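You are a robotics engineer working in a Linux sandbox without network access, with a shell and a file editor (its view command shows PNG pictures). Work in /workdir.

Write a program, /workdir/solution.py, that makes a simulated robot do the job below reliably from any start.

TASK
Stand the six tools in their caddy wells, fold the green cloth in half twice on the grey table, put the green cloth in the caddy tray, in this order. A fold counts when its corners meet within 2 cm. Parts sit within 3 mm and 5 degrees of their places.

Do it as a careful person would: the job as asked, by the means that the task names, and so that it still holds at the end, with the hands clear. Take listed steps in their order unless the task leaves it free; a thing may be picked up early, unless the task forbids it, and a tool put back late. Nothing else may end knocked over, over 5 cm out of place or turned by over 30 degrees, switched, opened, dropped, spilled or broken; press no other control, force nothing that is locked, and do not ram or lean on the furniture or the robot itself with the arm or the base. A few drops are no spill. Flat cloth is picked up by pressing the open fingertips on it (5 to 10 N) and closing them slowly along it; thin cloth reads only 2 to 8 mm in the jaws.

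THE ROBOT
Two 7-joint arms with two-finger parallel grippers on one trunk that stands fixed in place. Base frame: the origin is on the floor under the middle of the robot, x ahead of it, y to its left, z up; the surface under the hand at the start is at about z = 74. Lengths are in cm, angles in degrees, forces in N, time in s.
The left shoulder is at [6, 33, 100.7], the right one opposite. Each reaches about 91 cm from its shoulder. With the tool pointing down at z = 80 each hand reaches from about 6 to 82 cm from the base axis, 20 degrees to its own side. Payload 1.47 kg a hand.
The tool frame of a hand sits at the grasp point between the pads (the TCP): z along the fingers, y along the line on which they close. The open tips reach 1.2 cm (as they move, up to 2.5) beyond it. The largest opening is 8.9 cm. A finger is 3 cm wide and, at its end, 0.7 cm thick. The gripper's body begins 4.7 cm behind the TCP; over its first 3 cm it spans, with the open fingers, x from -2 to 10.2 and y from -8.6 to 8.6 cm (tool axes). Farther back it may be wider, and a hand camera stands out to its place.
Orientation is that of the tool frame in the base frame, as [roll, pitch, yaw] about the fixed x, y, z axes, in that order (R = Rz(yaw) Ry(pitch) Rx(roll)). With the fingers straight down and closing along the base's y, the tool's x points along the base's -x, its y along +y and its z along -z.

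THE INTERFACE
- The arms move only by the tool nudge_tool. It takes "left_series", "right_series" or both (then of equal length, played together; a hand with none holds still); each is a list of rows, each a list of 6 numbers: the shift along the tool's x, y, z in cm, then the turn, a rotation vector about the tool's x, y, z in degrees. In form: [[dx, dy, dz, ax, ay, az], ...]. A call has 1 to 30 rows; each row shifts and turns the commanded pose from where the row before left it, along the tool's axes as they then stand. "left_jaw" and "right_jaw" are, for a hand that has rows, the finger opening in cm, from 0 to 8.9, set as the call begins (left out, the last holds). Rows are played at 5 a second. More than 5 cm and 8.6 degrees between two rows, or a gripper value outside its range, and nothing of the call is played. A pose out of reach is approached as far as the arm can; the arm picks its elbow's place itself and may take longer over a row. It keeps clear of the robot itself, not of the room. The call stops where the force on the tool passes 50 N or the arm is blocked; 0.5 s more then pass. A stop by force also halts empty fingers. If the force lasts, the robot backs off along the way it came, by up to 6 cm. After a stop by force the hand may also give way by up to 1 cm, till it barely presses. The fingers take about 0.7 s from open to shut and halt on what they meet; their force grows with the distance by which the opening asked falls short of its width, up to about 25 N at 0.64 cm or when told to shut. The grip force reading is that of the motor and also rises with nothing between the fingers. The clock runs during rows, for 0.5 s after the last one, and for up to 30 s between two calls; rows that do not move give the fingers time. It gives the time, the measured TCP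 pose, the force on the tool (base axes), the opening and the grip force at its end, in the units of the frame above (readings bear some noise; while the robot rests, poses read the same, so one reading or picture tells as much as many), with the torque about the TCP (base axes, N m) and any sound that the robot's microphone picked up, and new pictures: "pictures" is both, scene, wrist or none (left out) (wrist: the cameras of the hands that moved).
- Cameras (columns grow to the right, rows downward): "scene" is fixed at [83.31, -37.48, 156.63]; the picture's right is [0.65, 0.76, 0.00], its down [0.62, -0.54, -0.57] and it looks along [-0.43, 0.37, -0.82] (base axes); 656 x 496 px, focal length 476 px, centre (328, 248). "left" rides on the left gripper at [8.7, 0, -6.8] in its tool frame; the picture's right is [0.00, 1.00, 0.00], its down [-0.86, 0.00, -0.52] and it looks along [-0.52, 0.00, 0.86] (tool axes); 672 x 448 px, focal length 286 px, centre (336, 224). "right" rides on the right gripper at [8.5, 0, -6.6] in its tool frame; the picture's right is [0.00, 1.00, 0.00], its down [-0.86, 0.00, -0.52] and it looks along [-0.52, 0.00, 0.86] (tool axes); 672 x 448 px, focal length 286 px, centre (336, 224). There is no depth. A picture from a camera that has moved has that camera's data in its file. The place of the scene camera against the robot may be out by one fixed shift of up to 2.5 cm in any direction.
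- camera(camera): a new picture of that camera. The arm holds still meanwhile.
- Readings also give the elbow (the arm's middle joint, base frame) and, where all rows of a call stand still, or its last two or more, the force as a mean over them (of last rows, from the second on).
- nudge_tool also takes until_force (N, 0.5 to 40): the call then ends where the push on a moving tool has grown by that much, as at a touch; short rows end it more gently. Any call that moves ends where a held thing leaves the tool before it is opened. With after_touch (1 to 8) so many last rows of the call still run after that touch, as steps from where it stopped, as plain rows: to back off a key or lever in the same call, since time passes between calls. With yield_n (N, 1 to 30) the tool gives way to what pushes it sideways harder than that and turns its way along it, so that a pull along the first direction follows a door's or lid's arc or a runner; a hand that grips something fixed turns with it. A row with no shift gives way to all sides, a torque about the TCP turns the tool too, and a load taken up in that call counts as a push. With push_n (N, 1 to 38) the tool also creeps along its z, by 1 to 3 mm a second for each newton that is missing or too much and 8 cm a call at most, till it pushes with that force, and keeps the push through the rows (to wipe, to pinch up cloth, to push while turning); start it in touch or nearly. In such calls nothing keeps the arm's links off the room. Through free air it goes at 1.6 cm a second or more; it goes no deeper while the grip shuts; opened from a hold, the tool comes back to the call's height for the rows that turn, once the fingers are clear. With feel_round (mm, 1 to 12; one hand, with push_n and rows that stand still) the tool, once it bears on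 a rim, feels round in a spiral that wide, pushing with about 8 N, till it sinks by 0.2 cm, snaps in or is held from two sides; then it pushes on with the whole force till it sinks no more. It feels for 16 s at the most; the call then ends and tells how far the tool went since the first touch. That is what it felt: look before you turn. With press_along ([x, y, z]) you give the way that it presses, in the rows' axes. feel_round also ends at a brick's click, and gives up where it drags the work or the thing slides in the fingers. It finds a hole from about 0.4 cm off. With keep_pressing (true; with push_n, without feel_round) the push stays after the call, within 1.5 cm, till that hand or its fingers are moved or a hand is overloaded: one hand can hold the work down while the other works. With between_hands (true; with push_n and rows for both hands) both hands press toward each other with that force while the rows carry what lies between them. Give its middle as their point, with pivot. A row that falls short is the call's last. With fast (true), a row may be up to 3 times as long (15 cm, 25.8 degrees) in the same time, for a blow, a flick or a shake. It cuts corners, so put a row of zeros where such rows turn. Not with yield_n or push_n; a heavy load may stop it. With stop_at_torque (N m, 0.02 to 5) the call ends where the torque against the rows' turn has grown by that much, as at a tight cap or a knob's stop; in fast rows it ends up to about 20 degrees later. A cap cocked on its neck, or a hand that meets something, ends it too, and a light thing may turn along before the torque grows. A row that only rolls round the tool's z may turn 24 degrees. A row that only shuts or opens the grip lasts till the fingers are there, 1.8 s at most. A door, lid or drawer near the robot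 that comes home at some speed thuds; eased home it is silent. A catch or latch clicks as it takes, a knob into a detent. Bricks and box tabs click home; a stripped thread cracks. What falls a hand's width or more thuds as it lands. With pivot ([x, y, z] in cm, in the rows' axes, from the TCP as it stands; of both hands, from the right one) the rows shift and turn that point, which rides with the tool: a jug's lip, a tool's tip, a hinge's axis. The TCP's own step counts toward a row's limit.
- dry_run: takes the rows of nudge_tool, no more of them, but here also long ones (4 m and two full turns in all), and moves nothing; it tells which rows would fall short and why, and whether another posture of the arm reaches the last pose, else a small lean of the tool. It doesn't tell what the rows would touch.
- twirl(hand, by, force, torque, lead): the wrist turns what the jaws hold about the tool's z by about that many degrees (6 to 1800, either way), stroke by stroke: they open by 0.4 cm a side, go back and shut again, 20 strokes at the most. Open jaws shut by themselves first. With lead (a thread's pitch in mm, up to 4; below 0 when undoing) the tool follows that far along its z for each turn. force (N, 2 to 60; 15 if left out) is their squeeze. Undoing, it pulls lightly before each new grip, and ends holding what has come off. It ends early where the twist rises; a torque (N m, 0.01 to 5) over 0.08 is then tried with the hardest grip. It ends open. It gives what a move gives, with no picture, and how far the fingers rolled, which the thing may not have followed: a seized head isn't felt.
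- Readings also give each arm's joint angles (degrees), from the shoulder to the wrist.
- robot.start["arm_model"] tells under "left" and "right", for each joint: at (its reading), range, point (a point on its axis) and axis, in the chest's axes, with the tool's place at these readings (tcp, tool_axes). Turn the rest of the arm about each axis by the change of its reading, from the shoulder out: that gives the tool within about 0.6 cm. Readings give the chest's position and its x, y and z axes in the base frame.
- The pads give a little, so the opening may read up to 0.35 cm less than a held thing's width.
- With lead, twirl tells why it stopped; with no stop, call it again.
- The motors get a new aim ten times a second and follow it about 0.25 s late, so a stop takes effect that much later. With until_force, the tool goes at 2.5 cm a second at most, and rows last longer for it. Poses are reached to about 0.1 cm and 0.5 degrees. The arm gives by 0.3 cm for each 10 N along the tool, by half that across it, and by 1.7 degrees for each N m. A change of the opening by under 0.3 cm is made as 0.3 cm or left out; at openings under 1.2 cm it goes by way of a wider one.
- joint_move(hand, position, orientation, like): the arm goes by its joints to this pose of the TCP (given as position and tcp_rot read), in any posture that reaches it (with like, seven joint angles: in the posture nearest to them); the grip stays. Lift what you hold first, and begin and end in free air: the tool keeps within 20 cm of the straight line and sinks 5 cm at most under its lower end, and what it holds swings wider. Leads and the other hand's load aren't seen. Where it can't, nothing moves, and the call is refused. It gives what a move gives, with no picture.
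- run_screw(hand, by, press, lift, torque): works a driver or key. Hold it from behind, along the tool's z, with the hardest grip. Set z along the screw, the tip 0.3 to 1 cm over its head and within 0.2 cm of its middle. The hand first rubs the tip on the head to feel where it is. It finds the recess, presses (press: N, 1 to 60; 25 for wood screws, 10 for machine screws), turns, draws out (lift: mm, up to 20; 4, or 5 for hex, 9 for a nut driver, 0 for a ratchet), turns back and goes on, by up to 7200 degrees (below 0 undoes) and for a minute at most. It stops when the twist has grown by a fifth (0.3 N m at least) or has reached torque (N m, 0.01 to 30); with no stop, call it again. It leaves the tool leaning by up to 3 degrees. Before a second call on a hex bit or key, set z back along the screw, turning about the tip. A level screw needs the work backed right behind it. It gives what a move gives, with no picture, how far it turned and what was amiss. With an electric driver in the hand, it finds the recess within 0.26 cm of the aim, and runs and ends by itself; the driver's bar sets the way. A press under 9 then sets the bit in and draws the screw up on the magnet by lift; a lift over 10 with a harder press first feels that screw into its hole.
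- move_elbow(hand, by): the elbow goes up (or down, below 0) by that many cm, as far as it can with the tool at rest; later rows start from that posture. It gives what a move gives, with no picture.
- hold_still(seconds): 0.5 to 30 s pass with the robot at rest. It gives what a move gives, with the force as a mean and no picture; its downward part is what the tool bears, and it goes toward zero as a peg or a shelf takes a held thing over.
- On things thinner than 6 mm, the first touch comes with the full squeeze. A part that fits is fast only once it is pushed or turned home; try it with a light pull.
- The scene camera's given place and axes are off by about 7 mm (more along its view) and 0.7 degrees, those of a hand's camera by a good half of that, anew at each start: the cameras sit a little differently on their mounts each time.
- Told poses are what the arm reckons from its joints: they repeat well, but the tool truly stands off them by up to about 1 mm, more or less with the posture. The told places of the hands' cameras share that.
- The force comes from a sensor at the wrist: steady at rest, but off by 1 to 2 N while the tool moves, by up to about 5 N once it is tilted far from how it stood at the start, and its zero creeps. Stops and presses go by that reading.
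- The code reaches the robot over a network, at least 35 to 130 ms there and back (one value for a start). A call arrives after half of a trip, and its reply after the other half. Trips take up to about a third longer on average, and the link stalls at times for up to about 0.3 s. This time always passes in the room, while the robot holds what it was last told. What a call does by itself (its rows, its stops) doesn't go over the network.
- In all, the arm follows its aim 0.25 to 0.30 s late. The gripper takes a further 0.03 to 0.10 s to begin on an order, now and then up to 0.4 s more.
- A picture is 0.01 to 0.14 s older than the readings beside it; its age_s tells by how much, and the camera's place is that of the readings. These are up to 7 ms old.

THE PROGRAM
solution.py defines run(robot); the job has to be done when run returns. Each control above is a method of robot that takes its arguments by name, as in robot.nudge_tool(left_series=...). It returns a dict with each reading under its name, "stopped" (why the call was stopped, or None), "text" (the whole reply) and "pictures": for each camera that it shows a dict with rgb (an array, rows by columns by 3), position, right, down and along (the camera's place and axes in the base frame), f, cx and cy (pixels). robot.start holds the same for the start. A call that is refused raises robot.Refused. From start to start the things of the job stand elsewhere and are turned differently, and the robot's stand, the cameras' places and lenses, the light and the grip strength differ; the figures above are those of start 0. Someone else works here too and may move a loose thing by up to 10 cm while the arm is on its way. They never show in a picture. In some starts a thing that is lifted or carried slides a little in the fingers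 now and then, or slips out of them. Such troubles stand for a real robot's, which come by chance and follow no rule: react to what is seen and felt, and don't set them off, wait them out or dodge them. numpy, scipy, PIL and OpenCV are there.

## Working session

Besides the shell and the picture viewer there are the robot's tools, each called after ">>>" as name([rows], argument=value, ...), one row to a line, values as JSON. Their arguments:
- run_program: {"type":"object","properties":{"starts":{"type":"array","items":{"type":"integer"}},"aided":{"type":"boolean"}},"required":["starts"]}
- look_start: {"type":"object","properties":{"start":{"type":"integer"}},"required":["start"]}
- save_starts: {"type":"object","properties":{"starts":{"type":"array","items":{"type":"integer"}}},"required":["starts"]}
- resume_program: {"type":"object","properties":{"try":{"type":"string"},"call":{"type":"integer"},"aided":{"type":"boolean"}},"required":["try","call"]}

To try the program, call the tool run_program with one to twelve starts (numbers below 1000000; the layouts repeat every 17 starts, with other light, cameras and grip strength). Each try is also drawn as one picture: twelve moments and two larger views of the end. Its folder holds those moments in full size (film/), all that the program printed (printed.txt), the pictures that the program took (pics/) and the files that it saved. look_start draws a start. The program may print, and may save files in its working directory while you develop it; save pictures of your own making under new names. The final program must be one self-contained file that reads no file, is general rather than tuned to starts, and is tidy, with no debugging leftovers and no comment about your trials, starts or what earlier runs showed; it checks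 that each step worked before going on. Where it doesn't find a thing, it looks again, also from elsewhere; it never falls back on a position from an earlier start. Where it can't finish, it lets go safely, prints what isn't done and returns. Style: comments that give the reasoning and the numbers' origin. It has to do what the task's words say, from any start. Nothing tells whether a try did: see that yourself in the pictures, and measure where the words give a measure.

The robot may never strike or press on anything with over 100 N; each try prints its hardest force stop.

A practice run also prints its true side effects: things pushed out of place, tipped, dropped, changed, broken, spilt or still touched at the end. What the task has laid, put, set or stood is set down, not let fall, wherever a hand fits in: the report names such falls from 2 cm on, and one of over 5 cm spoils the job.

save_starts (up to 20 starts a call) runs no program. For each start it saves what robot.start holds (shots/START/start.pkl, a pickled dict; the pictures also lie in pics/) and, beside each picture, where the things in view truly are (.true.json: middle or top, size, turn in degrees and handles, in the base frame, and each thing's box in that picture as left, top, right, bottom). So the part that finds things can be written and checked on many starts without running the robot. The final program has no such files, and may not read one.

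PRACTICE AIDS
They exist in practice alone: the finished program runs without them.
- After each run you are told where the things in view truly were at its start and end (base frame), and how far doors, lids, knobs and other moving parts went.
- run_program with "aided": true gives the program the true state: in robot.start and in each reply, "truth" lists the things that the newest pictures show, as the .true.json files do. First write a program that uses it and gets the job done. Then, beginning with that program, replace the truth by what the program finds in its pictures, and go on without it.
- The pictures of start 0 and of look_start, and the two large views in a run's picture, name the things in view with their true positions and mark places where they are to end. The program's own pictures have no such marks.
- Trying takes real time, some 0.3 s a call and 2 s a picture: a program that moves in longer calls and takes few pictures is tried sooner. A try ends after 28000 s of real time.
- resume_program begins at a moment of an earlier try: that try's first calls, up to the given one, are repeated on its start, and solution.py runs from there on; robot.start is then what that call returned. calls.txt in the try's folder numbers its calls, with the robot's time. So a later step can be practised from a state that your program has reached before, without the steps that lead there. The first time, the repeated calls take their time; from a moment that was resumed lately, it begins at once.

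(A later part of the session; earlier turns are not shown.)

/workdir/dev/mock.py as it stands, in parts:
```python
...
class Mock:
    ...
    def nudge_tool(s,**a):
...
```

```bash
cd /workdir && sed -n 268,310p src/cloth_do.py && cat src/cloth_see.py dev/logger.py
```

```text
# ---------------------------------------------------------------------------

# A finger that stands on a thick part keeps the other off the cloth, so each try is wider and harder.
ON_A_HEAP = ((3.5, 6), (4.5, 10), (6, 12))


class Hold:
    """A way to take the cloth with both hands: at two tips of its outline, or by the straight side between them."""

    def __init__(self, hands, outline, a, b):
        self.hands, self.tips = hands, {"left": a, "right": b}
        self.apart, self.along = dist(a.point, b.point), unit(b.point - a.point)
        self.edge, self.inward = outline.between(a, b)
        bulge = np.abs((self.edge - a.point) @ self.inward).max()
        self.by_side = 26 < self.apart < CLOTH + 2.5 and bulge < 2.2
        # Best is one whole side of the cloth; a tip that was held last may be only a fold.
        self.worth = 0.15 * min(self.apart, 2 * CLOTH - self.apart)
        self.worth += self.by_side * (2 + 2 * np.exp(-((self.apart - CLOTH) / 2.5) ** 2 - (bulge / 2) ** 2))
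        self.worth -= sum(0.7 * min(tip.doubt, 3) + 1.5 * hands.was_held(tip.point) for tip in (a, b))
        if self.by_side and outline.area > 0.85 * CLOTH ** 2:
            # An edge that is turned in opens only where it trails, so the cloth is held across its shorter way.
            self.worth += np.clip(CLOTH - 0.5 - Box(outline.points, self.inward).length, 0, 1.5)

    def plan(self, shift=np.zeros(2)):
        """How easy the harder pinch and both are, and their poses, were the cloth shifted so."""
        find = self.side_pose if self.by_side else self.tip_pose
        merits, poses = zip(*(find(hand, self.tips[hand], self.tips[OTHER[hand]], shift) for hand in HANDS))
        return min(merits), sum(merits), dict(zip(HANDS, poses))

    def tip_pose(self, hand, tip, other, shift):
        """A pinch just inside a tip, best with its crease nearly along the line that halves the tip.

        A crease across the tip stays in the cloth as a dog-ear, so such a pinch is set deeper.
        """
        options = []
        for turn in (25, -25, 0, 45, -45, 70, -70, 90):
            depth = np.clip(0.6 + 1.9 / np.tan(np.radians(tip.angle / 2)), 2.7 + abs(turn) / 60, 4.3)
            merit, p = self.hands.pinch_pose(hand, tip.point + depth * tip.inward + shift, heading(tip.inward) + 90 + turn,
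                                             3.5, other and other.point + 3 * other.inward + shift)
            options.append((merit - 1.5 * ((abs(turn) - 20) / 70) ** 2, p))
        return max(options, key=lambda option: option[0])

    def side_pose(self, hand, tip, other, shift):


# ---------------------------------------------------------------------------
# Seeing the cloth
# ---------------------------------------------------------------------------

CLOTH = 31.5   # the side of the square cloth, measured lying flat
SPACING = 0.1  # cm between the points of an outline


def greenness(view):
    """About 0.33 on the cloth, 0.17 where it shines, and near 0 on grey and on teal."""
    r, g, b = cv2.split(cv2.GaussianBlur(view.rgb, (0, 0), 0.8))
    return (g - np.maximum(r, b)) / (g + 0.12)


def fit_line(points):
    middle = points.mean(axis=0)
    direction = np.linalg.svd(points - middle, full_matrices=False)[2][0]
    return middle, direction * np.sign(direction @ (points[-1] - points[0]))


def crossing(a, u, b, v):
    return a + u * ((b - a) @ across(v)) / (u @ across(v))


class Corner:
    """A jutting point of the cloth's outline, with the two edges that run from it."""

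    def __init__(self, outline, index):
        steps = np.arange(int(36 / SPACING))
        count = len(outline.points)
        lines, self.lengths, wobble = [], [], 0.0
        for way in (1, -1):
            arm = outline.points[(index + way * steps) % count]
            seen = outline.seen[(index + way * steps) % count]
            middle, direction = fit_line(arm[4:26])
            wobble = max(wobble, np.std((arm[4:26] - middle) @ across(direction)))
            lines.append((middle, direction))
            self.lengths.append(self._straight_length(arm, seen))
        self.edges = [direction for _, direction in lines]
        self.angle = np.degrees(np.arccos(np.clip(self.edges[0] @ self.edges[1], -1, 1)))
        self.inward = unit(self.edges[0] + self.edges[1])
        self.index, self.point = index, outline.points[index]
        meeting = crossing(*lines[0], *lines[1]) if 25 < self.angle < 150 else self.point
        blunt = dist(meeting, self.point)
        if blunt < 0.5:
            self.point = meeting
        # A corner of the cloth itself that lies flat is square, sharp and straight-edged;
        # what a fold makes of the outline seldom is all three. Under 1 is a sure one.
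        self.doubt = np.linalg.norm([(self.angle - 90) / 9, blunt / 0.55, wobble / 0.06])

    @staticmethod
    def _straight_length(arm, seen):
        """How far the outline runs on without a bend."""
        end = 10
        while end + 5 < len(arm) and seen[end:end + 5].all():
            chord = arm[end + 5] - arm[3]
            if np.abs((arm[3:end + 5] - arm[3]) @ across(unit(chord))).max() > 0.12 + 0.028 * np.linalg.norm(chord):
                break
            end += 5
        return dist(arm[end], arm[0])


class Box:
    """A rectangle round an outline's points, leaving out the few that jut most. Its length lies along `way`."""

    def __init__(self, points, way):
        self.way, self.axes = way, np.array([way, across(way)])
        low, high = np.percentile(points @ self.axes.T, (7, 93), axis=0)
        self.middle, self.size = (low + high) / 2 @ self.axes, high - low
        self.length, self.width = self.size
        self.points = (points - self.middle) @ self.axes.T
        self.off = np.abs((np.abs(self.points) - self.size / 2).max(axis=1))
        self.misfit = self.off.max()

    def to_base(self, local):
        return self.middle + np.asarray(local, float) @ self.axes

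    def edge(self, axis, end, round_about, within, at=None):
        """Where the outline truly crosses that axis at one end (1 or -1), by a line through a stretch of it."""
        out, along = self.points[:, axis], self.points[:, 1 - axis]
        stretch = (end * out > 0) & (np.abs(along - round_about) < within)
        return np.polyval(np.polyfit(along[stretch], out[stretch], 1), round_about if at is None else at)

    def corner(self, *ends):
        """Where the two sides at a corner would meet, and how far short of that the cloth ends."""
        at = np.array(ends) * self.size / 2
        meeting = np.array([self.edge(k, ends[k], at[1 - k] - 6 * ends[1 - k], 3, at[1 - k]) for k in (0, 1)])
        return meeting, np.linalg.norm(self.points - meeting, axis=1).min()


class Outline:
    """The edge of the largest green patch in a view, as it lies on the level z."""

    def __init__(self, view, z):
        self.view, self.z = view, z
        self.green = greenness(view)
        fine = cv2.resize(self.green, None, fx=3, fy=3, interpolation=cv2.INTER_LINEAR) > 0.14
        contours = cv2.findContours(fine.astype(np.uint8), cv2.RETR_EXTERNAL, cv2.CHAIN_APPROX_NONE)[0]
        self.area, self.corners, self.whole = 0.0, [], False
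        if not contours or max(map(cv2.contourArea, contours)) < 9 * 300:
            return
        points = view.on_plane((max(contours, key=cv2.contourArea)[:, 0] - 1) / 3, z)
        points = ndimage.gaussian_filter1d(points, 2.0, axis=0, mode="wrap")
        run = np.r_[0, np.cumsum(np.linalg.norm(np.diff(points, axis=0), axis=1))]
        self.points = np.column_stack([np.interp(np.arange(0, run[-1], SPACING), run, c) for c in points.T])
        x, y = self.points.T
        self.area = (x @ np.roll(y, -1) - y @ np.roll(x, -1)) / 2
        if self.area < 0:
            self.points, self.area = self.points[::-1], -self.area
        self.middle = (self.points.min(axis=0) + self.points.max(axis=0)) / 2
        moments = cv2.moments(self.points.astype(np.float32))
        self.centre = np.array([moments["m10"], moments["m01"]]) / moments["m00"]

        # The edge isn't the cloth's own at the picture's border or beside the black fingers.
        pixels = view.pixels(on_level(self.points, z))
        black = (cv2.blur(view.rgb.max(axis=2), (3, 3)) < 0.3) & (self.green < 0.1)
        black = cv2.morphologyEx(black.astype(np.uint8), cv2.MORPH_OPEN, np.ones((5, 5)))
        self.seen = view.inside(pixels) & (sample(cv2.dilate(black, np.ones((9, 9))), pixels) == 0)
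        self.whole = self.seen.mean() > 0.99

        ahead = np.roll(self.points, -18, axis=0) - self.points
        behind = self.points - np.roll(self.points, 18, axis=0)
        bend = wrap(heading(ahead.T) - heading(behind.T))
        clear = ndimage.minimum_filter1d(self.seen, 31, mode="wrap")
        peaks = (bend == ndimage.maximum_filter1d(bend, 31, mode="wrap")) & (bend > 35) & clear
        self.corners = [Corner(self, i) for i in np.flatnonzero(peaks)]

    def covers(self, points):
        """For each point on the table, whether the cloth lies there."""
        return sample(self.green, self.view.pixels(on_level(points, self.z))) > 0.14

    def agreement(self, other, point):
        """The share of the spots round the point, as far as the other outline's view shows them, on which both agree."""
        spots = point + np.array(list(itertools.product(np.arange(-4, 4.1, 0.5), repeat=2)))
        pixels = other.view.pixels(on_level(spots, self.z))
        spots = spots[other.view.inside(pixels) & (sample(other.view.clear, pixels) > 0.5)]
        return np.mean(self.covers(spots) == other.covers(spots))

    def between(self, a, b):
        """The edge from one corner to another, the shorter way round, and the way into the cloth from it."""
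        steps = int(wrap(b.index - a.index, len(self.points)))
        edge = self.points[(a.index + np.sign(steps) * np.arange(abs(steps))) % len(self.points)]
        return edge, np.sign(steps) * across(unit(b.point - a.point))

    def box(self, way):
        """The rectangle that fits the edge best, with its first axis about along `way`."""
        boxes = [Box(self.points, towards(heading(way) + turn)) for turn in np.arange(-44, 45, 4)]
        rough = min(boxes, key=lambda box: box.off.mean()).way
        boxes = [Box(self.points, towards(heading(rough) + turn)) for turn in np.arange(-3, 3.1, 0.5)]
        return min(boxes, key=lambda box: box.off.mean())

import time as _time, pickle as _pickle
np.set_printoptions(precision=2, suppress=True, linewidth=200)
_logf = open('log.txt', 'w', buffering=1)
def log(*a): print(*a, file=_logf)
class Logged:
    """development only: logs every call, keeps the pictures"""
    def __init__(s, robot):
        s._r = robot; s.start = robot.start; s.Refused = robot.Refused; s.n = 0; s.tr = robot.start.get('truth', []); s.last = robot.start
        s.t0 = _time.time()
    def truth(s, name):
        for t in s.tr:
            if t['name'] == name: return t
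    def __getattr__(s, name):
        def f(**a):
            t = _time.time()
            r = getattr(s._r, name)(**a)
            s.n += 1
            if 'truth' in r: s.tr = r['truth']
            if 'left_position' in r: s.last = r
            hs = [h for h in ('left', 'right') if h + '_series' in a or a.get('hand') == h]
            o = ' '.join('%s=%s' % (k, v) for k, v in a.items() if not k.endswith('series') and k != 'pictures')
            st = (r.get('stopped') or '')
            st = 'TOUCH' if 'as much as was asked' in st else st[:90]
            log('  #%d %s w%.0f t%s %s %s' % (s.n, name[:5], _time.time() - s.t0, r.get('time_s'), o, st),
                  *['| %s %s %s F%s g%s %s j7 %s' % (h[0], np.round(Arms.pose(type('A', (Arms,), {'reading': r, '__init__': lambda s: None})(), h), 2).tolist(), len(a.get(h + '_series', [])), r.get(h + '_force'), r.get(h + '_finger_gap'), r.get(h + '_grip_force'), r[h + '_joint angles'][6]) for h in hs if h + '_position' in r])
            known = ('left_', 'right_', 'chest', 'time_s', 'left joints', 'right joints', 'stopped in', 'stops so far')
            for l in r['text'].split('\n'):
                if not l.startswith(known) and l != 'taken': log('      >', l[:260])
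            if r.get('pictures'):
                d = {k: v for k, v in s.last.items() if k not in ('pictures', 'text')}
                d['truth'] = s.tr
                d['pictures'] = {c: {**p, 'rgb': cv2.imencode('.png', np.ascontiguousarray(p['rgb'][..., ::-1]))[1]} for c, p in r['pictures'].items()}
                _pickle.dump(d, open('r%03d.pkl' % s.n, 'wb'))
                c = s.truth('green cloth')
                if c: log('      cloth', c.get('own_corners'), c.get('lies_open'), c.get('top_z'))
            return r
        return f
def DEV_truth(s, tool):
    t = s.arms.robot.truth(tool.name)
    return ('T', t['centre'], t['tilt']) if t else ()
def DEV_corners(s):
    t = s.arms.robot.truth('green cloth')
    return np.array(t['own_corners']) if t else None
def DEV_square(s, middle, way):
    c = DEV_corners(s)
    if c is None: return ()
    l = (c[:, :2] - middle) @ np.array([way, across(way)]).T
    return 'in', np.round(np.c_[15.3 - np.abs(l), c[:, 2] - 74.1], 1).tolist()
def DEV_pinch(s, poses):
    c = DEV_corners(s)
    if c is None: return
    for h, p in poses.items():
        d = np.linalg.norm(c[:, :2] - p[:2], axis=1); k = d.argmin()
        log('  PINCH', h[0], 'ABCD'[k], '%.1f' % d[k], 'closing off diag %.0f' % abs(wrap(p[3] + 90 - heading(p[:2] - c[k, :2]), 180)), 'lean %.0f' % np.linalg.norm(p[4:]))
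def DEV_meet(s):
    c = DEV_corners(s)
    if c is None: return ''
    d = np.linalg.norm(c[:, None] - c, axis=2)
    return 'MEET ' + str(np.round(np.sort(d[np.triu_indices(4, 1)]), 1).tolist())
def DEV_state(s, outline, box):
    c = DEV_corners(s); extra = []
    if s.folds:
        extra = [np.array([box.length, box.width, box.misfit]), DEV_meet(s), s.place.caddy.to_own(box.middle)]
        if c is not None:
            l = np.c_[(c[:, :2] - box.middle) @ box.axes.T, c[:, 2] - TABLE]
            log('  corners', np.round(l[np.argsort(-l[:, 2])], 1).tolist())
    if c is not None and not s.folds and outline.area > 850:
        # how far each true corner is from where a square through the others would put it
        try:
            ideal = [box.corner(*e) for e in ((-1, -1), (-1, 1), (1, 1), (1, -1))]
            pts = np.array([box.to_base(m) for m, _ in ideal])
            log('  ears', *['%s%.1f/%.1f' % ('ABCD'[k], np.linalg.norm(pts - c[k, :2], axis=1).min(), ideal[np.linalg.norm(pts - c[k, :2], axis=1).argmin()][1]) for k in range(4)])
        except Exception: pass
    log('== %s' % ('spread', 'fold1', 'fold2')[s.folds], round(outline.area), *extra, s.arms.robot.n)
def DEV_hang(s, on):
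    if on:
        s.arms.stay(['right'], 1, pictures='wrist'); c = DEV_corners(s)
        if c is not None: log('** hang', s.arms.gap('right'), DEV_meet(s), np.round(c - s.arms.pose('right')[:3], 1).tolist(), s.arms.robot.n)
```

```bash
cd /workdir && cat dev/m_all.py dev/m_catch.py dev/build.py dev/mk.py dev/v.sh dev/sum2.sh dev/top.py dev/ear.py dev/ed.py
```

```text
STEPS = 11
BIAS = 0.15; FOLD1 = (4.5, 8)
def run(robot):
    place = Workplace(Logged(robot))
    place.find_caddy()
    for hand in ("right", "left"):
        place.calibrate(hand)
    ToolWork(place).run()
    log('TOOLS DONE')
    try:
        ClothWork(place).run()
        print('DONE')
    except (Setback, GiveUp) as e:
        print('END', e)
STEPS = 12; DOUBLE = (4.5, 5); BIAS = 0.15; SWAY = 0
def snapc(c):
    c.arms.stay(['right'], 1, pictures='wrist'); return DEV_corners(c)
def close(c, opening, push, slow, to=0):
    c.arms.stay(['right'], 2, push_n=push)
    if slow:
        for g in np.arange(opening - 0.5, max(to, 1.4), -0.5): c.arms.stay(['right'], 1, jaw=g, push_n=push)
    c.arms.stay(['right'], 1, jaw=to, push_n=push)
# name: opening, push, slow, across (toward free edge), lean, pre
VAR = {'base': (4.5, 6, 0, 0, 0, 0), 'slow': (4.5, 6, 1, 0, 0, 0), 'light': (4.5, 3, 1, 0, 0, 0), 'hard': (4.5, 10, 1, 0, 0, 0),
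       'wide': (7, 6, 1, 0, 0, 0), 'pre': (4.5, 6, 0, 0, 0, 1), 'edge': (4, 6, 0, 7, -15, 0), 'lean': (4.5, 6, 0, 0, 15, 0)}
def catch(c, name, along):
    hands, arms = c.hands, c.arms
    opening, push, slow, off, lean, pre = VAR[name]
    o = hands.look(1); box = o.box(c.fold_way); C0 = DEV_corners(c)
    log('== before', box.size, DEV_meet(c))
    way = across(box.way) * np.sign(across(box.way) @ RIGHT)
    point = box.middle + along * way - off * box.way
    p = hands.pinch_pose('right', point, heading(way), 6)[1]; p[4:] = -lean * box.way
    if pre:
        q = p.copy(); q[:2] += (box.length / 2 - 1.2) * box.way
        c.place.go(right=c.place.way_to('right', at_height(q, TABLE + 4)), jaw=6.5)
        arms.move(right=at_height(q, TABLE - 0.5), step=0.45, until_force=3)
        close(c, 6.5, 6, 0)
        arms.move(right=at_height(q, TABLE + 1.2), step=1); arms.stay(['right'], 1, jaw=opening); snapc(c)
        c.place.go(right=[at_height(q, TABLE + 2), at_height(p, TABLE + 2)], step=2)
    else:
        c.place.go(right=c.place.way_to('right', at_height(p, TABLE + 3)), jaw=opening)
    arms.move(right=at_height(p, TABLE - 0.5), step=0.45, until_force=3)
    close(c, opening, push, slow); gap = arms.gap('right'); hands.held = {'right': opening}
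    arms.move(right=at_height(p, TABLE + 4), step=1.5); C2 = snapc(c)
    s = np.sign((C0[:, :2] - box.middle) @ way); inward = -s * ((C2 - C0)[:, :2] @ way)
    top = np.array([C0[k, 2] >= C0[s == s[k], 2].max() for k in range(4)])
    log('** catch', name, along, 'gap', gap, arms.gap('right'), 'top %.1f bottom %.1f' % (inward[top].sum(), inward[~top].sum()), inward, arms.robot.n)
    hands.press_open(push)
def relay(c):
    hands = c.hands
    o = hands.look(1); box = o.box(c.fold_way); log('== before relay', box.size, DEV_meet(c))
    ends = sorted((box.to_base((box.edge(0, 1, s * (box.width / 2 - 3), 2) - 0.3, s * box.width / 2)) for s in (1, -1)), key=lambda p: -p[1])
    c.folds = 0; c.fold_once(o, ends); c.folds = 1
def run(robot):
    global SWAY
    rng = np.random.default_rng(int(abs(sum(robot.start['left_joint angles']) * 100 + sum(robot.start['right_position']) * 1000)))
    place = Workplace(Logged(robot)); place.find_caddy()
    for t in place.tools:
        tr = place.arms.robot.truth(t.name)
        if tr: t.foot = on_level(tr['centre'][:2], FLOOR)
    place.calibrate('right')
    c = ClothWork(place); c.allowed = 2.5; lays = 0; SWAY = rng.choice([0, 1.5])
    for k in range(7):
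        try:
            o = c.hands.look(0); DEV_state(c, o, o.box(RIGHT))
            if k >= 3 and (ends := c.middle_line(o)) is not None: c.fold_once(o, ends)
            else: c.spreading.step(o)
            if c.folds: break
        except Setback as s:
            log('SETBACK', s); c.hands.put_down()
    if not c.folds: return
    names = list(rng.permutation(list(VAR)))
    try:
        for r in range(2):
            for along in (0, 7, -7): catch(c, names.pop(), along)
            relay(c)
        o = c.hands.look(1); box = o.box(c.fold_way); DEV_state(c, o, box); c.fold_again(o, box)
        o = c.hands.look(2); DEV_state(c, o, o.box(c.fold_way))
    except (Setback, GiveUp) as s:
        log('SETBACK', s); c.hands.put_down()
"""build.py main.py [modules..]  -> dev solution;  build.py final -> final"""
import sys
MODS=['motion','view','caddy','tool_see','cloth_see','work','tool_do','cloth_do']
import os
s=''.join(open(f'src/{n}.py').read() for n in MODS if os.path.exists(f'src/{n}.py'))
if sys.argv[1]=='final':
    s+=open('src/main.py').read()
    s=''.join(l for l in s.splitlines(True) if not l.rstrip().endswith('# DEV'))
else:
    s+=open('dev/logger.py').read()+open(sys.argv[1]).read()
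open('solution.py','w').write(s); compile(s,'solution.py','exec'); print(len(s.splitlines()),'lines')
"""mk.py RUN main.py : dev build for resuming RUN, with the calibration from its log"""
from lib import *
import subprocess
run='runs/'+sys.argv[1]
L=[l for l in open(run+'/log.txt') if l.startswith('calibrated')][-1]
place=np.array(re.findall(r'\[([^\]]*)\]',L)[0].split(),float).tolist(); near,left=map(float,L.split()[-2:])
head=f'''
def resumed(robot):
    place = Workplace(Logged(robot))
    place.caddy = Caddy({place})
    place.mount = {{'left': np.array({mount_of(run,'left').tolist()}), 'right': np.array({mount_of(run).tolist()})}}
    place.table.near, place.table.left = {near}, {left}
    for t in place.tools: t.foot = on_level(place.caddy.well(t.well), FLOOR)
    return place, ClothWork(place)
def snap(c, label):
    c.arms.stay(['right'], 1, pictures='wrist')
    log('**', label, DEV_meet(c), DEV_corners(c).tolist(), c.arms.robot.n)
'''
open('dev/_main.py','w').write(head+open(sys.argv[2]).read())
subprocess.run(['python3','dev/build.py','dev/_main.py'])
# v.sh RUN main.py 'VARIANT'
(cat dev/$2; echo "VARIANT = $3") > dev/_v.py; python3 dev/mk.py $1 dev/_v.py
for d in runs/$1_*; do echo "--- ${d#runs/} $(grep 'work area' $d/log.txt | head -1 | cut -c10-19) $(grep -m1 LAND $d/log.txt)"; sed -n '/work area/,$p' $d/log.txt | grep -E '^== |STRETCH|SETBACK|PINCH|GRIP|DRAG|FETCH|  ears|^\*\*' | awk '/== spread/{printf "%s a%s#%s |",e,$3,$4;e="";next} /ears/{e=" "$2" "$3" "$4" "$5;next} /STRETCH/{printf "(%.0f %s%s)\n",$2,$6,$5;next} /SETBACK/{printf "SB:%s\n",substr($0,9,60);next} /PINCH/{if($4<9)printf "%s%s%s%s ",$2,$3,$4,($10>0?"L"$10:"");next} /GRIP/{printf "[%s %s] ",$4,$5;next} /^==/{gsub(/  +/," ");gsub(/, /,",");printf "\n %s ",$0;next} {gsub(/  +/," ");printf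 "%s ",$0}'; echo; done | grep -v '^$' | sed -E 's/([0-9]\.[0-9])[0-9]+([] ])/\1\2/g'
"""top.py cols run:calls[:cams] ... : cloth as seen from above, true corners in red, found corners with doubt"""
from lib import *
exec(src('motion','view','caddy','cloth_see'))
np.set_printoptions(precision=1,suppress=True,linewidth=200)
import os
HALF=float(os.environ.get("HALF",25))
def top(d,c,label,half=HALF,px=160/HALF*float(os.environ.get("Z",1))):
    v=View(d['pictures'][c]); o=Outline(v,TABLE+0.1); t=truth(d,'green cloth')
    mid=(o.points.min(0)+o.points.max(0))/2 if o.area else np.array([45,-35])
    st=np.arange(-half,half,1/px); G=np.stack(np.meshgrid(mid[0]-st,mid[1]-st,indexing='ij'),-1)
    im=np.clip(sample(v.rgb,v.pixels(on_level(G,TABLE+.1)))*170,0,255).astype(np.uint8)[...,::-1].copy()
    to=lambda p:(int((mid[1]-p[1]+half)*px),int((mid[0]-p[0]+half)*px))
    if t:
        for k,p in enumerate(t['own_corners']): cv2.circle(im,to(v.on_plane(v.pixels(p),TABLE+.1)),3,(0,0,255),-1 if p[2]<74.25 else 1); cv2.putText(im,'ABCD'[k],np.add(to(p),(-12,-3)),0,0.4,(0,0,200),1)
    for k in o.corners:
        if k.doubt<3: cv2.putText(im,'%.1f'%k.doubt,np.add(to(k.point),(3,10)),0,0.4,(160,0,0),1)
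    cv2.putText(im,label+' a%d'%o.area,(3,13),0,0.45,(0,0,0),1); return im
if __name__=='__main__':
    ims=[]
    for a in sys.argv[2:]:
        parts=a.split(':')+['','']
        for run in sorted(glob.glob('runs/'+parts[0])):
            if parts[1] in ('','=='):
                sel=[int(l.split()[-1]) for l in open(run+'/log.txt') if l.startswith('== ') and l.split()[-1].isdigit()]
                if not parts[1]: sel=[int(f[-7:-4]) for f in sorted(glob.glob(run+'/r[0-9]*.pkl'))]
            else:
                sel=[n for t in parts[1].split(',') for n in range(int(t.partition('-')[0]),int(t.partition('-')[2] or t)+1)]
            for n in sel:
                if not glob.glob(f'{run}/r{n:03d}.pkl'): continue
                d=load(f'{run}/r{n:03d}.pkl')
                for c in d['pictures']:
                    if c[0] in (parts[2] or 'lr'): ims.append(top(d,c,run[14:]+' #%d%s'%(n,c[0])))
    grid(ims,int(sys.argv[1]),1,'viz/a.png'); print(len(ims))
"""ear.py cols run:calls:corner ... : raw crops round a true corner"""
from lib import *
import os
exec(src('motion','view','caddy','cloth_see'))
ims=[]
for a in sys.argv[2:]:
    run,calls,k=a.split(':')
    run=glob.glob('runs/'+run)[0]
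    sel=[n for t in calls.split(',') for n in range(int(t.partition('-')[0]),int(t.partition('-')[2] or t)+1)]
    for n in sel:
        if not glob.glob(f'{run}/r{n:03d}.pkl'): continue
        d=load(f'{run}/r{n:03d}.pkl'); t=truth(d,'green cloth')
        for c in d['pictures']:
            v=View(d['pictures'][c]); p=np.array(t['own_corners']['ABCD'.index(k)]); u=v.pixels(p)
            rng=np.linalg.norm(p-d['pictures'][c]['position'])
            if not (20<u[0]<650 and 20<u[1]<428) or rng>float(os.environ.get('R',60)): continue
            h=286*5/rng
            M=np.array([[130/h,0,130-u[0]*130/h],[0,130/h,130-u[1]*130/h]])
            im=cv2.warpAffine(np.ascontiguousarray(d['pictures'][c]['rgb'][...,::-1]),M,(260,260),flags=cv2.INTER_CUBIC)
            cv2.circle(im,(130,130),3,(0,0,255),1); cv2.putText(im,'%s #%d%s z%.1f r%.0f'%(run[14:],n,c[0],p[2]-74,rng),(3,13),0,0.45,(0,0,0),1); ims.append(im)
grid(ims,int(sys.argv[1]),1,'viz/a.png'); print(len(ims))
def sub(f,a,b):
    f='/workdir/'+f; s=open(f).read(); assert s.count(a)==1,(f,a,s.count(a)); open(f,'w').write(s.replace(a,b))
def between(f,a,b,new):
    f='/workdir/'+f; s=open(f).read(); i=s.index(a); j=s.index(b,i+1) if b else len(s); open(f,'w').write(s[:i]+new+s[j:])
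```

```bash
cd /workdir && cat src/tool_do.py src/tool_see.py
```

```text
# ---------------------------------------------------------------------------
# Standing the tools in their wells
# ---------------------------------------------------------------------------

class ToolWork:
    def __init__(self, place):
        self.place, self.arms, self.tools = place, place.arms, place.tools
        self.hand = "left"

    def others(self, tool):
        return [other for other in self.tools if other is not tool and other.foot is not None]

    def obstacles(self, tool):
        return np.vstack([np.zeros((0, 4))] + [other.balls() for other in self.others(tool)])

    def in_well(self, tool):
        return tool.foot is not None and tool.standing() and dist(tool.foot[:2], self.place.caddy.well(tool.well)) < 0.5

    def take_hand(self, *points):
        """Work with the hand whose arm is about half stretched (48 cm) at the points; keep it if in doubt."""
        def strain(hand):
            return max(abs(dist(xy[:2], SHOULDER[hand][:2]) - 48) for xy in points)

        if strain(self.hand) > max(17, strain(OTHER[self.hand])):
            self.hand = OTHER[self.hand]
        self.place.park(OTHER[self.hand])
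        return self.hand

    def look_down(self, xy):
        """Two views of a place, 16 cm apart, so that what one tool hides in one shows in the other."""
        hand = self.take_hand(xy)
        yaw = free_yaw(hand, xy, self.place.caddy.yaw + 90 * round((self.arms.pose(hand)[3] - self.place.caddy.yaw) / 90))[0]
        arm = heading(xy - SHOULDER[hand][:2])
        yaw = arm + SIDE[hand] * np.clip(SIDE[hand] * (yaw - arm), 60, 300)
        return [self.place.look(hand, aimed(on_level(xy + aside * towards(yaw + 90), RIM), 100, yaw, off=20))
                for aside in (-8, 8)]

    def survey(self):
        """Bring the places of the caddy and of all tools up to date."""
        place = self.place
        views = self.look_down(place.caddy.middle)
        caddy = place.follow_caddy(self.hand, views)
        if caddy is None:
            place.find_caddy()
            views = self.look_down(place.caddy.middle)
            caddy = place.follow_caddy(self.hand, views)
        if caddy is None:
            raise Setback("I lost sight of the caddy")
        for tool in self.tools:
            if tool.foot is not None and place.caddy.outside(tool.foot[:2]) < 0:
                tool.foot = on_level(caddy.to_base(place.caddy.to_own(tool.foot[:2])), tool.foot[2])
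        place.caddy = caddy
        for tool in self.tools:
            self.locate(tool, views, 12)
        for side in ((0, -20), (16, -4), (-16, -4), (0, 20)):
            missing = [tool for tool in self.tools if tool.foot is None]
            if missing:
                views = self.look_down(caddy.to_base(side))
                for tool in missing:
                    self.locate(tool, views, 30)

    def locate(self, tool, views, reach):
        """Look for the tool where it was and, if it isn't there, all over the views."""
        caddy, match = self.place.caddy, Match(tool, views, self.others(tool))
        fit = (0.0, None, UP)
        if self.in_well(tool) and match.likeness(tool.foot, UP, tool.sunk) > 0.6 * tool.usual:
            return
        if tool.foot is not None and tool.standing():
            fit = match.upright(tool.foot[:2], caddy)
        log('  locate', tool.name, fit[0], fit[1], *DEV_truth(self, tool))  # DEV
        if fit[0] < tool.usual - 0.15:
            fit = max(fit, match.search(caddy, self.place.table, reach), key=lambda fit: fit[0])
            log('  search', tool.name, *fit)  # DEV
        _, tool.foot, tool.axis = fit if fit[0] > 0.7 * tool.usual else (0.0, None, UP)
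        tool.sunk = caddy.sunk(tool.foot) if tool.foot is not None and tool.standing() else 0.0

    def grip_yaws(self, tool, hand, feet, opening):
        """A yaw at each of two places of the tool's foot, with room round the fingers, and as like as can be.

        The arm's own small errors cancel if the hand doesn't turn in between.
        """
        balls, yaws = self.obstacles(tool), SIDE[hand] * np.arange(-60, 400, 7.5)
        merits = []
        for foot in feet:
            arm = heading(foot[:2] - SHOULDER[hand][:2])
            room = np.array([hand_clearance(pose(foot, foot[2] + tool.grip, yaw), opening, balls) for yaw in yaws])
            merits.append(np.minimum(room, 1.2) - 0.1 * np.maximum(np.abs(SIDE[hand] * (yaws - arm) - 180) - 130, 0)
                          - 0.0005 * np.abs(yaws - self.arms.pose(hand)[3]))
        merit = merits[0][:, None] + merits[1] - 0.008 * np.abs(yaws[:, None] - yaws)
        first, second = np.unravel_index(merit.argmax(), merit.shape)
        log('yaws', yaws[first], yaws[second], merits[0][first], merits[1][second])  # DEV
        return yaws[first], yaws[second]

    def low_way(self, tool, start, end):
        """The lowest way for the held tool between two poses that clears the other tools by 0.7 cm."""
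        balls = self.obstacles(tool)
        vias = [(start[:2] + end[:2]) / 2] + [self.place.caddy.to_base((u, w)) for u in range(-8, 9, 2) for w in range(-12, 10, 3)]
        vias.sort(key=lambda via: dist(start[:2], via) + dist(via, end[:2]))
        all_known = len(self.others(tool)) == len(self.tools) - 1
        for z in RIM + tool.grip + np.arange(1.5, 10 * all_known, 2.0):
            for via in vias:
                way = np.array([at_height(start, z), pose(via, z, (start[3] + end[3]) / 2), at_height(end, z)])
                poses = [a + t * (b - a) for a, b in zip(way, way[1:]) for t in np.linspace(0, 1, 12)]
                low = balls[balls[:, 2] > z - tool.grip - 0.7]
                if all(np.all(np.linalg.norm(low[:, :2] - p[:2], axis=1) > tool.radius + 0.9)
                       and hand_clearance(p, 2 * tool.radius, balls) > 0.5 for p in poses):
                    return list(way)
        return [at_height(p, CLEAR + tool.grip) for p in (start, end)]

    def sight_well(self, tool, hand, yaw):
        """The well's middle, seen from the same pose over it as the tool will be: the camera's errors cancel."""
        place = self.place
        view = place.look(hand, pose(place.caddy.well(tool.well), CLEAR, yaw))
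        for other in self.others(tool):
            other.blot(view, view.clear)
        caddy = place.follow_caddy(hand, [view])
        if caddy is None or dist(caddy.well(tool.well), place.caddy.well(tool.well)) > 0.8:
            raise Setback("the caddy isn't where it was")
        log('  well', place.caddy.well(tool.well), caddy.well(tool.well), well_middle(view, caddy, tool.well))  # DEV
        return well_middle(view, caddy, tool.well)

    def pick(self, tool, hand, yaw, opening):
        """Take the standing tool from above."""
        place, arms = self.place, self.arms
        # Look again from above it and from round it: it may have been moved while the hand came.
        for z in (CLEAR, tool.foot[2] + tool.grip):
            p = pose(tool.foot, z, yaw)
            if z == CLEAR:
                place.go(**{hand: place.way_to(hand, p)}, jaw=opening, rest=1, look=True)
            else:
                place.go(**{hand: [at_height(p, CLEAR - 1), p]}, step=1.5, until_force=4, rest=1, look=True)
            if dist(arms.pose(hand)[:3], p[:3]) > 0.4:
                raise Setback("the hand doesn't get to the " + tool.name)
            match = Match(tool, [place.view(hand)], self.others(tool))
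            likeness, foot, _ = match.adjust(tool.foot, UP, np.eye(3)[:2], sunk=tool.sunk)
            log('  pick', z, likeness, foot, foot - tool.foot, *DEV_truth(self, tool))  # DEV
            if likeness < tool.usual * (0.75 if z == CLEAR else 0.5) or dist(foot, tool.foot) > 0.7:
                raise Setback("the " + tool.name + " isn't where it was")
            if z == CLEAR:
                tool.foot = foot
        arms.stay([hand], jaw=max(2 * tool.radius - 1.5, 0), pictures="wrist")
        if not self.holding(tool, hand):
            raise Setback("the fingers missed the " + tool.name)

    def holding(self, tool, hand):
        """The blower's rubber gives by up to 1 cm; empty fingers shut 1.5 cm further than the tool is wide."""
        return -1.25 < self.arms.gap(hand) - 2 * tool.radius < 0.5

    def in_hand(self, tool, hand, foot, along):
        """Where the last picture shows the held tool's foot (tool axes), if it has moved along that axis only."""
        R, tips = self.arms.tool_axes(hand), self.arms.pose(hand)[:3]
        match = Match(tool, [self.place.view(hand)])
        for step in (0.6, 0.2):
            likeness, found, _ = match.adjust(tips + R @ foot, -R[:, 2], [R[:, along]], step=step)
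            foot = (found - tips) @ R
        log('  in hand', likeness, foot - (0, 0, tool.grip), 'tips', tips, *DEV_truth(self, tool))  # DEV
        if likeness < 0.4 or not self.holding(tool, hand):
            raise Setback("the " + tool.name + " isn't in the hand")
        return foot

    def seat(self, tool, hand, over, below):
        """Lower the tool, whose foot is `below` the fingertips, into the well under the pose `over`."""
        arms = self.arms

        def seated():
            log('  depth', arms.pose(hand)[2] - below - FLOOR)  # DEV
            return arms.pose(hand)[2] - below < FLOOR + 0.8

        # The chamfer leads the foot in from 0.2 cm off. The light caddy would be dragged along by
        # a tool that slid on its rim, so the tool is lifted between the places that are tried.
        for shift in [np.zeros(2), *(0.25 * towards(np.array([0, 180, 60, 240, 120, 300])).T)]:
            p = pose(over[:2] + shift, RIM + below + 0.5, over[3])
            self.place.go(**{hand: [at_height(arms.pose(hand), max(arms.pose(hand)[2], p[2])), p]}, step=1)
            arms.move(**{hand: at_height(p, FLOOR + tool.grip - 0.7)}, step=0.2, until_force=3)
            if not seated():
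                arms.call("nudge_tool", **{hand + "_series": [[0, 0, 0.02, 0, 0, 0]] * 10}, push_n=6, yield_n=1)
            if seated():
                return True
        return False

    def stand(self, tool):
        """Take one standing tool to its well."""
        place, arms = self.place, self.arms
        well = on_level(place.caddy.well(tool.well), FLOOR)
        hand, opening = self.take_hand(tool.foot, well), 2 * tool.radius + 1.6
        yaws = self.grip_yaws(tool, hand, (tool.foot, well), opening)
        well[:2] = self.sight_well(tool, hand, yaws[1])
        self.pick(tool, hand, yaws[0], opening)
        foot = self.in_hand(tool, hand, np.array([0, 0, tool.grip]), along=0)
        way = self.low_way(tool, pose(tool.foot, 0, yaws[0]), pose(well, 0, yaws[1]))
        place.go(**{hand: way}, step=2, rest=1, look=True)
        below = np.clip(self.in_hand(tool, hand, foot, along=2)[2], tool.grip, tool.grip + 1.5)
        if self.seat(tool, hand, way[-1], below):
            tool.foot, tool.sunk = well, RIM - FLOOR
        else:
            # It sits askew in the fingers or the caddy has moved: stand it where it stood and begin anew.
            place.go(**{hand: [at_height(p, p[2] + below - tool.grip) for p in way[::-1]]}, step=2)
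            arms.move(**{hand: at_height(way[0], tool.foot[2] + below - 1)}, step=0.3, until_force=3)
        self.let_go(hand)

    def let_go(self, hand):
        """Open just enough to clear the tool, and not its neighbours, and rise."""
        arms = self.arms
        arms.stay([hand], jaw=min(arms.gap(hand) + 2, OPEN))
        arms.move(**{hand: at_height(arms.pose(hand), max(arms.pose(hand)[2], CLEAR))}, step=2)

    def run(self):
        tries = {tool: 0 for tool in self.tools}
        for _ in range(12):
            try:
                self.survey()
                to_do = [tool for tool in self.tools if not self.in_well(tool) and tool.foot is not None and tool.standing()]
                if not to_do:
                    break
                tool = min(to_do, key=lambda tool: tries[tool] // 3)
                tries[tool] += 1
                log('==', tool.name)  # DEV
                self.stand(tool)
            except Setback as setback:
                print('setback', str(setback)[-60:], self.arms.robot.n)  # DEV
                log('SETBACK', setback)  # DEV
                self.let_go(self.hand)
        print([tool.name for tool in self.tools if not self.in_well(tool)])


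# ---------------------------------------------------------------------------
# Seeing the tools
# ---------------------------------------------------------------------------

UP = np.array([0.0, 0.0, 1.0])


class Tool:
    """A round tool, known by its colour and its profile (both measured in close views).

    `profile` lists (height, radius, whether the piece from there up has the
    tool's colour); `hue` and `spread` are in degrees; `vivid` is the colour's
    saturation; `usual` is the likeness that a clear view of it gives; `grip`
    is how far above the foot the fingertips take it.
    """

    def __init__(self, name, well, hue, spread, vivid, usual, grip, profile):
        self.name, self.well, self.usual, self.grip = name, well, usual, grip
        self.hue, self.spread, self.vivid = hue, spread, vivid
        self.heights, self.radii, self.coloured = np.array(profile, float).T
        self.radius, self.length = self.radii.max(), self.heights[-1]
        self.foot, self.axis = None, UP
        self.sunk = 0.0  # how much of it a well hides

    def standing(self):
        return self.axis[2] > 0.9

    def balls(self, foot=None, axis=None):
        """Balls (x, y, z, radius) that fill the tool's outline: a row of rings of small ones."""
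        foot, axis = (self.foot, self.axis) if foot is None else (foot, axis)
        heights = np.linspace(0.2, self.length - 0.2, int(self.length / 0.6))
        points = self.rings(foot, axis, heights, np.interp(heights, self.heights, self.radii) - 0.2, 30)
        return np.c_[points.reshape(-1, 3), np.full(points.size // 3, 0.25)]

    @staticmethod
    def rings(foot, axis, heights, radii, step):
        side = unit(np.cross(axis, (0.6, 0.8, 0.0) if abs(axis[2]) > 0.7 else UP))
        ring = towards(np.arange(0, 360, step)).T @ np.array([side, np.cross(axis, side)])
        return foot + heights[:, None, None] * axis + radii[:, None, None] * ring

    def colour_map(self, view):
        """1 where a pixel has the tool's colour and 0 where not."""
        if self.name not in view.maps:
            hue, saturation, value = cv2.split(cv2.cvtColor(view.rgb, cv2.COLOR_RGB2HSV))
            vivid = saturation * value / (value + 0.05) / self.vivid
            vivid = np.clip(np.minimum(1.6 * vivid - 0.4, 7 - 4 * vivid), 0, 1)
            near = np.clip(3 - 2 * np.abs(wrap(hue - self.hue)) / self.spread, 0, 1)
            view.maps[self.name] = cv2.GaussianBlur(vivid * near, (0, 0), 0.8)
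        return view.maps[self.name]

    def draw(self, view, foot, axis, corner, size, sunk):
        """The tool's coloured pieces as the view would show them, in a window of the picture."""
        rings = self.rings(foot, axis, np.maximum(self.heights, sunk), self.radii, 12)
        # Drawn three times as fine, with four more bits for the corners' places.
        pixels = np.clip((view.pixels(rings) - corner + 1 / 3) * 48, -1e6, 1e6).astype(np.int32)
        canvas = np.zeros((3 * size[1], 3 * size[0]), np.uint8)
        level = (view.origin - foot) @ axis
        for k in np.argsort(-np.abs(self.heights[1:] + self.heights[:-1] - 2 * level)):
            if self.heights[k + 1] > sunk:
                hull = cv2.convexHull(pixels[k:k + 2].reshape(-1, 2))
                cv2.fillConvexPoly(canvas, hull, 255 * int(self.coloured[k]), 8, 4)
        return cv2.resize(canvas, tuple(size), interpolation=cv2.INTER_AREA).astype(np.float32) / 255

    def blot(self, view, mask):
        """Set the mask to 0 where the view shows this tool."""
        rings = self.rings(self.foot, self.axis, np.maximum(self.heights, self.sunk), self.radii + 0.15, 20)
        pixels = np.clip(view.pixels(rings), -3000, 3000).astype(np.int32)
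        for k in range(len(pixels) - 1):
            cv2.fillConvexPoly(mask, cv2.convexHull(pixels[k:k + 2].reshape(-1, 2)), 0.0)


def the_tools():
    """The six tools, those of the wells' far row first: so each can be carried low to its well."""
    return [
        Tool("putty pot", 5, 41, 9, 0.7, 0.95, 2.9, [(0, 2.4, 1), (4.0, 2.4, 1), (4.0, 2.5, 1), (5.0, 2.5, 1)]),
        Tool("screen spray", 3, 165, 24, 0.45, 0.86, 4.4,
             [(0, 1.5, 0), (2.8, 1.5, 1), (6.2, 1.5, 0), (7.0, 1.5, 0), (7.6, 0.92, 1), (10.2, 0.92, 1)]),
        Tool("air blower", 4, 219, 15, 0.62, 0.93, 4.1,
             [(0, 1.7, 1), (0.7, 2.0, 1), (4.6, 2.0, 1), (5.9, 1.6, 1), (6.8, 0.65, 0), (10.8, 0.22, 0)]),
        Tool("lens fluid bottle", 0, 21, 11, 0.55, 0.7, 2.7,
             [(0, 0.75, 1), (2.3, 0.8, 0), (3.6, 0.8, 1), (3.9, 0.8, 1), (4.3, 0.56, 0), (4.9, 0.56, 0),
              (6.1, 0.35, 0)]),
        Tool("red lens brush", 1, 2, 7, 0.56, 0.85, 3.4,
             [(0, 0.92, 1), (5.5, 1.0, 1), (5.6, 0.82, 1), (6.2, 0.82, 0), (8.2, 1.0, 0), (8.9, 0.7, 0)]),
        Tool("swab tube", 2, 344, 11, 0.38, 0.8, 4.6, [(0, 1.28, 1), (7.2, 1.28, 0), (8.2, 1.3, 0)])]


class Match:
    """One tool against its colour in some views, leaving out the fingers and the other tools."""

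    def __init__(self, tool, views, others=()):
        self.tool, self.views = tool, views
        self.masks = [view.clear.copy() for view in views]
        for other in others:
            for view, mask in zip(views, self.masks):
                other.blot(view, mask)

    def likeness_near(self, foot, axis, sunk=0.0):
        """A function that tells the likeness (1 at best) for poses within about 1 cm of this one."""
        tool, windows = self.tool, []
        ends = foot + np.outer((0, tool.length), axis)
        box = (ends[:, None] + (tool.radius + 1) * np.vstack([np.eye(3), -np.eye(3)])).reshape(-1, 3)
        for view, mask in zip(self.views, self.masks):
            corner = np.clip(view.pixels(box).min(axis=0), 0, view.size).astype(int)
            end = np.clip(view.pixels(box).max(axis=0), 0, view.size).astype(int)
            if min(end - corner) > 4:
                window = slice(corner[1], end[1]), slice(corner[0], end[0])
                windows.append((view, corner, end - corner, mask[window], (tool.colour_map(view) * mask)[window]))

        def likeness(foot, axis):
            both, either = 0.0, 20.0  # a few pixels alone are no match
            for view, corner, size, mask, colour in windows:
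                drawn = tool.draw(view, foot, axis, corner, size, sunk)
                both += 2 * float((drawn * colour).sum())
                either += float((drawn * mask).sum() + colour.sum())
            return both / either
        return likeness

    def likeness(self, foot, axis, sunk=0.0):
        return self.likeness_near(foot, axis, sunk)(foot, axis)

    def adjust(self, foot, axis, shifts, turns=(), step=0.3, sunk=0.0):
        """Shift the tool along `shifts` and turn it about `turns` till it fits best: likeness, foot, axis."""
        likeness, half = self.likeness_near(foot, axis, sunk), self.tool.length / 2
        basis = np.array([np.r_[v, 0, 0, 0] for v in shifts] + [np.r_[0, 0, 0, v] for v in turns], float)

        def moved(amounts):
            change = amounts @ basis
            turned = Rotation.from_rotvec(change[3:] / half).apply(axis)
            return foot + change[:3] + (axis - turned) * half, turned

        start = np.zeros(len(basis))
        options = {"initial_simplex": np.vstack([start, step * np.eye(len(basis))]), "xatol": 0.01, "fatol": 1e-3,
                   "maxfev": 60 * len(basis)}
        fit = minimize(lambda amounts: -likeness(*moved(amounts)), start, method="Nelder-Mead", options=options)
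        return (-fit.fun, *moved(fit.x))

    def upright(self, xy, caddy, step=0.3):
        """The best fit of the tool standing near xy."""
        level = caddy.level(xy)
        return self.adjust(on_level(xy, level), UP, np.eye(3)[:2], step=step, sunk=caddy.sunk(xy))

    def lying(self, foot, axis, step=0.3):
        return self.adjust(foot, axis, np.eye(3), (UP, unit(np.cross(UP, axis))), step)

    def spots(self, view, mask):
        """The pixels where the tool's colour stands out most from what is round it."""
        colour = self.tool.colour_map(view) * mask
        width = view.focal * self.tool.radius / (view.origin[2] - RIM)
        response = cv2.GaussianBlur(colour, (0, 0), 0.6 * width) - cv2.GaussianBlur(colour, (0, 0), 2.5 * width)
        peaks = np.argwhere((response == ndimage.maximum_filter(response, int(2 * width) + 1)) & (response > 0.05))
        return peaks[np.argsort(-response[tuple(peaks.T)])[:4], ::-1]

    def search(self, caddy, table, reach):
        """The best fit on the table within `reach` of the caddy, standing or lying."""
        tool, upright, flat = self.tool, [], []
        marks = np.arange(0.5, tool.length, 1.0)
        marks = marks[tool.coloured[np.searchsorted(tool.heights, marks) - 1] > 0]
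        for view, mask in zip(self.views, self.masks):
            places = view.on_plane(4 * np.indices(view.size // 4).transpose(2, 1, 0) + 1.5, TABLE)
            region = np.float32((table.inside(places) > 1) & (caddy.outside(places) < reach))
            for pixel in self.spots(view, mask * cv2.resize(region, tuple(view.size))):
                level = caddy.level(view.on_plane(pixel, RIM))
                upright += [(on_level(view.on_plane(pixel, level + mark), level), UP) for mark in marks]
                middle = on_level(view.on_plane(pixel, level + tool.radius), level + tool.radius)
                flat += [(middle - np.median(marks) * axis, axis)
                         for axis in on_level(towards(np.arange(0, 360, 20)).T, 0.0)]
        fits = []
        for foot, _ in sorted(upright, key=lambda guess: self.likeness(*guess))[-3:]:
            fits.append(self.upright(self.upright(foot[:2], caddy, step=0.6)[1][:2], caddy))
        if max((fit[0] for fit in fits), default=0.0) < tool.usual - 0.1:
            for foot, axis in sorted(flat, key=lambda guess: self.likeness(*guess))[-4:]:
                likeness, foot, axis = self.lying(*self.lying(foot, axis, step=1.0)[1:])
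                # With three more ways to fit, a lying pose has to do a little better.
                if axis[2] < 0.9 and TABLE < foot[2] + axis[2] * tool.length / 2 < RIM + 6:
                    fits.append((likeness - 0.04, foot, axis))
        return max((fit for fit in fits if table.inside(fit[1]) > 0), key=lambda fit: fit[0], default=(0.0, None, UP))
```

```bash
cd /workdir && cp -r src src_029 && cat > solution.py <<'E'
import time
def run(robot):
    print('begin', time.strftime('%H:%M:%S', time.gmtime()))
    robot.nudge_tool(right_series=[[0,0,0,0,0,0]]*20)
    print('end', time.strftime('%H:%M:%S', time.gmtime()))
E
```

```text
(no output)
```

>>> resume_program(try="029_start10", call=2, aided=true)

```text
start 10: the program ran to its end; ended at 15 s after 1 calls; force stops 0; side effects: none; picture: runs/030_start10/film.png
truly, at the start (base frame, cm): putty pot middle [42.8, 1.6, 76.9], turned -78.0 degrees; lens fluid bottle middle [41.8, 8.6, 77.4], turned -78.0 degrees; air blower middle [33.2, 3.6, 79.8], turned -78.0 degrees; red lens brush middle [31.3, 9.8, 78.8], turned -78.0 degrees; screen spray middle [35.1, -2.8, 79.5], turned -78.0 degrees; swab tube middle [39.7, 13.5, 78.5], turned -78.0 degrees; green cloth middle [41.6, -29.6, 75.9], its own corners [[47.8, -20.5, 74.1], [38.5, -25.6, 74.1], [31.4, -38.1, 74.1], [44.3, -30.0, 74.2]], 21% lying open; grey table top [58.5, -42.2, 74.0], turned -90.0 degrees; caddy tray top [37.8, 5.1, 74.4], turned -78.0 degrees; cleaning caddy middle [42.7, 6.2, 75.2], turned -78.0 degrees; thumb nut middle [46.3, 39.2, 83.6], turned -90.0 degrees; scrap tray middle [48.5, 30.5, 75.2], turned -90.0 degrees; orange t-shirt middle [83.7, -42.9, 78.4], its own corners (two of the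 hem, then the upper outer ends) [[74.3, -43.7, 74.3], [84.7, -41.1, 74.2], [75.6, -55.8, 75.2], [76.8, -37.0, 74.1]], the middle of its top edge [94.7, -46.1, 74.5], 12% lying open
truly, at the end (base frame, cm): putty pot middle [42.8, 1.6, 76.9], turned -78.0 degrees; lens fluid bottle middle [41.8, 8.6, 77.4], turned -78.0 degrees; air blower middle [33.2, 3.6, 79.8], turned -78.0 degrees; red lens brush middle [31.3, 9.8, 78.8], turned -78.0 degrees; screen spray middle [35.1, -2.8, 79.5], turned -78.0 degrees; swab tube middle [39.7, 13.5, 78.5], turned -78.0 degrees; green cloth middle [41.6, -29.6, 75.9], its own corners [[47.8, -20.5, 74.1], [38.5, -25.6, 74.1], [31.4, -38.1, 74.1], [44.3, -30.0, 74.2]], 21% lying open; grey table top [58.5, -42.2, 74.0], turned -90.0 degrees; caddy tray top [37.8, 5.1, 74.4], turned -78.0 degrees; cleaning caddy middle [42.7, 6.2, 75.2], turned -78.0 degrees; thumb nut middle [46.3, 39.2, 83.6], turned -90.0 degrees; scrap tray middle [48.5, 30.5, 75.2], turned -90.0 degrees
begin 23:23:34
end 23:23:37
```

>>> resume_program(try="029_start2", call=2, aided=true)

```text
start 2: the program ran to its end; ended at 16 s after 1 calls; force stops 0; side effects: none; picture: runs/031_start2/film.png
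truly, at the start (base frame, cm): putty pot middle [38.2, 14.7, 76.9], turned 87.0 degrees; lens fluid bottle middle [37.2, 7.7, 77.4], turned 87.0 degrees; air blower middle [46.9, 10.1, 79.8], turned 87.0 degrees; red lens brush middle [47.0, 3.6, 78.8], turned 87.0 degrees; screen spray middle [46.8, 16.8, 79.5], turned 87.0 degrees; swab tube middle [37.9, 2.4, 78.5], turned 87.0 degrees; green cloth middle [44.5, -22.7, 75.7], its own corners [[51.0, -13.9, 74.2], [42.4, -20.2, 74.1], [34.7, -29.7, 74.1], [54.2, -20.1, 74.1]], 25% lying open; grey table top [58.5, -42.2, 74.0], turned -90.0 degrees; caddy tray top [42.1, 9.9, 74.4], turned 87.0 degrees; cleaning caddy middle [37.1, 10.2, 75.2], turned 87.0 degrees; thumb nut middle [46.3, 39.2, 83.6], turned -90.0 degrees; scrap tray middle [48.5, 30.5, 75.2], turned -90.0 degrees; contact lid middle [46.3, 45.5, 82.2], turned -90.0 degrees; battery cell middle [46.3, 42.1, 78.1], turned -90.0 degrees; cell frame middle [46.3, 45.5, 81.0], turned -90.0 degrees
truly, at the end (base frame, cm): putty pot middle [38.2, 14.7, 76.9], turned 87.0 degrees; lens fluid bottle middle [37.2, 7.7, 77.4], turned 87.0 degrees; air blower middle [46.9, 10.1, 79.8], turned 87.0 degrees; red lens brush middle [47.0, 3.6, 78.8], turned 87.0 degrees; screen spray middle [46.8, 16.8, 79.5], turned 87.0 degrees; swab tube middle [37.9, 2.4, 78.5], turned 87.0 degrees; green cloth middle [44.5, -22.7, 75.7], its own corners [[51.0, -13.9, 74.2], [42.4, -20.2, 74.1], [34.7, -29.7, 74.1], [54.2, -20.1, 74.1]], 25% lying open; grey table top [58.5, -42.2, 74.0], turned -90.0 degrees; caddy tray top [42.1, 9.9, 74.4], turned 87.0 degrees; cleaning caddy middle [37.1, 10.2, 75.2], turned 87.0 degrees; thumb nut middle [46.3, 39.2, 83.6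], turned -90.0 degrees; scrap tray middle [48.5, 30.5, 75.2], turned -90.0 degrees
begin 23:24:19
end 23:24:22
```

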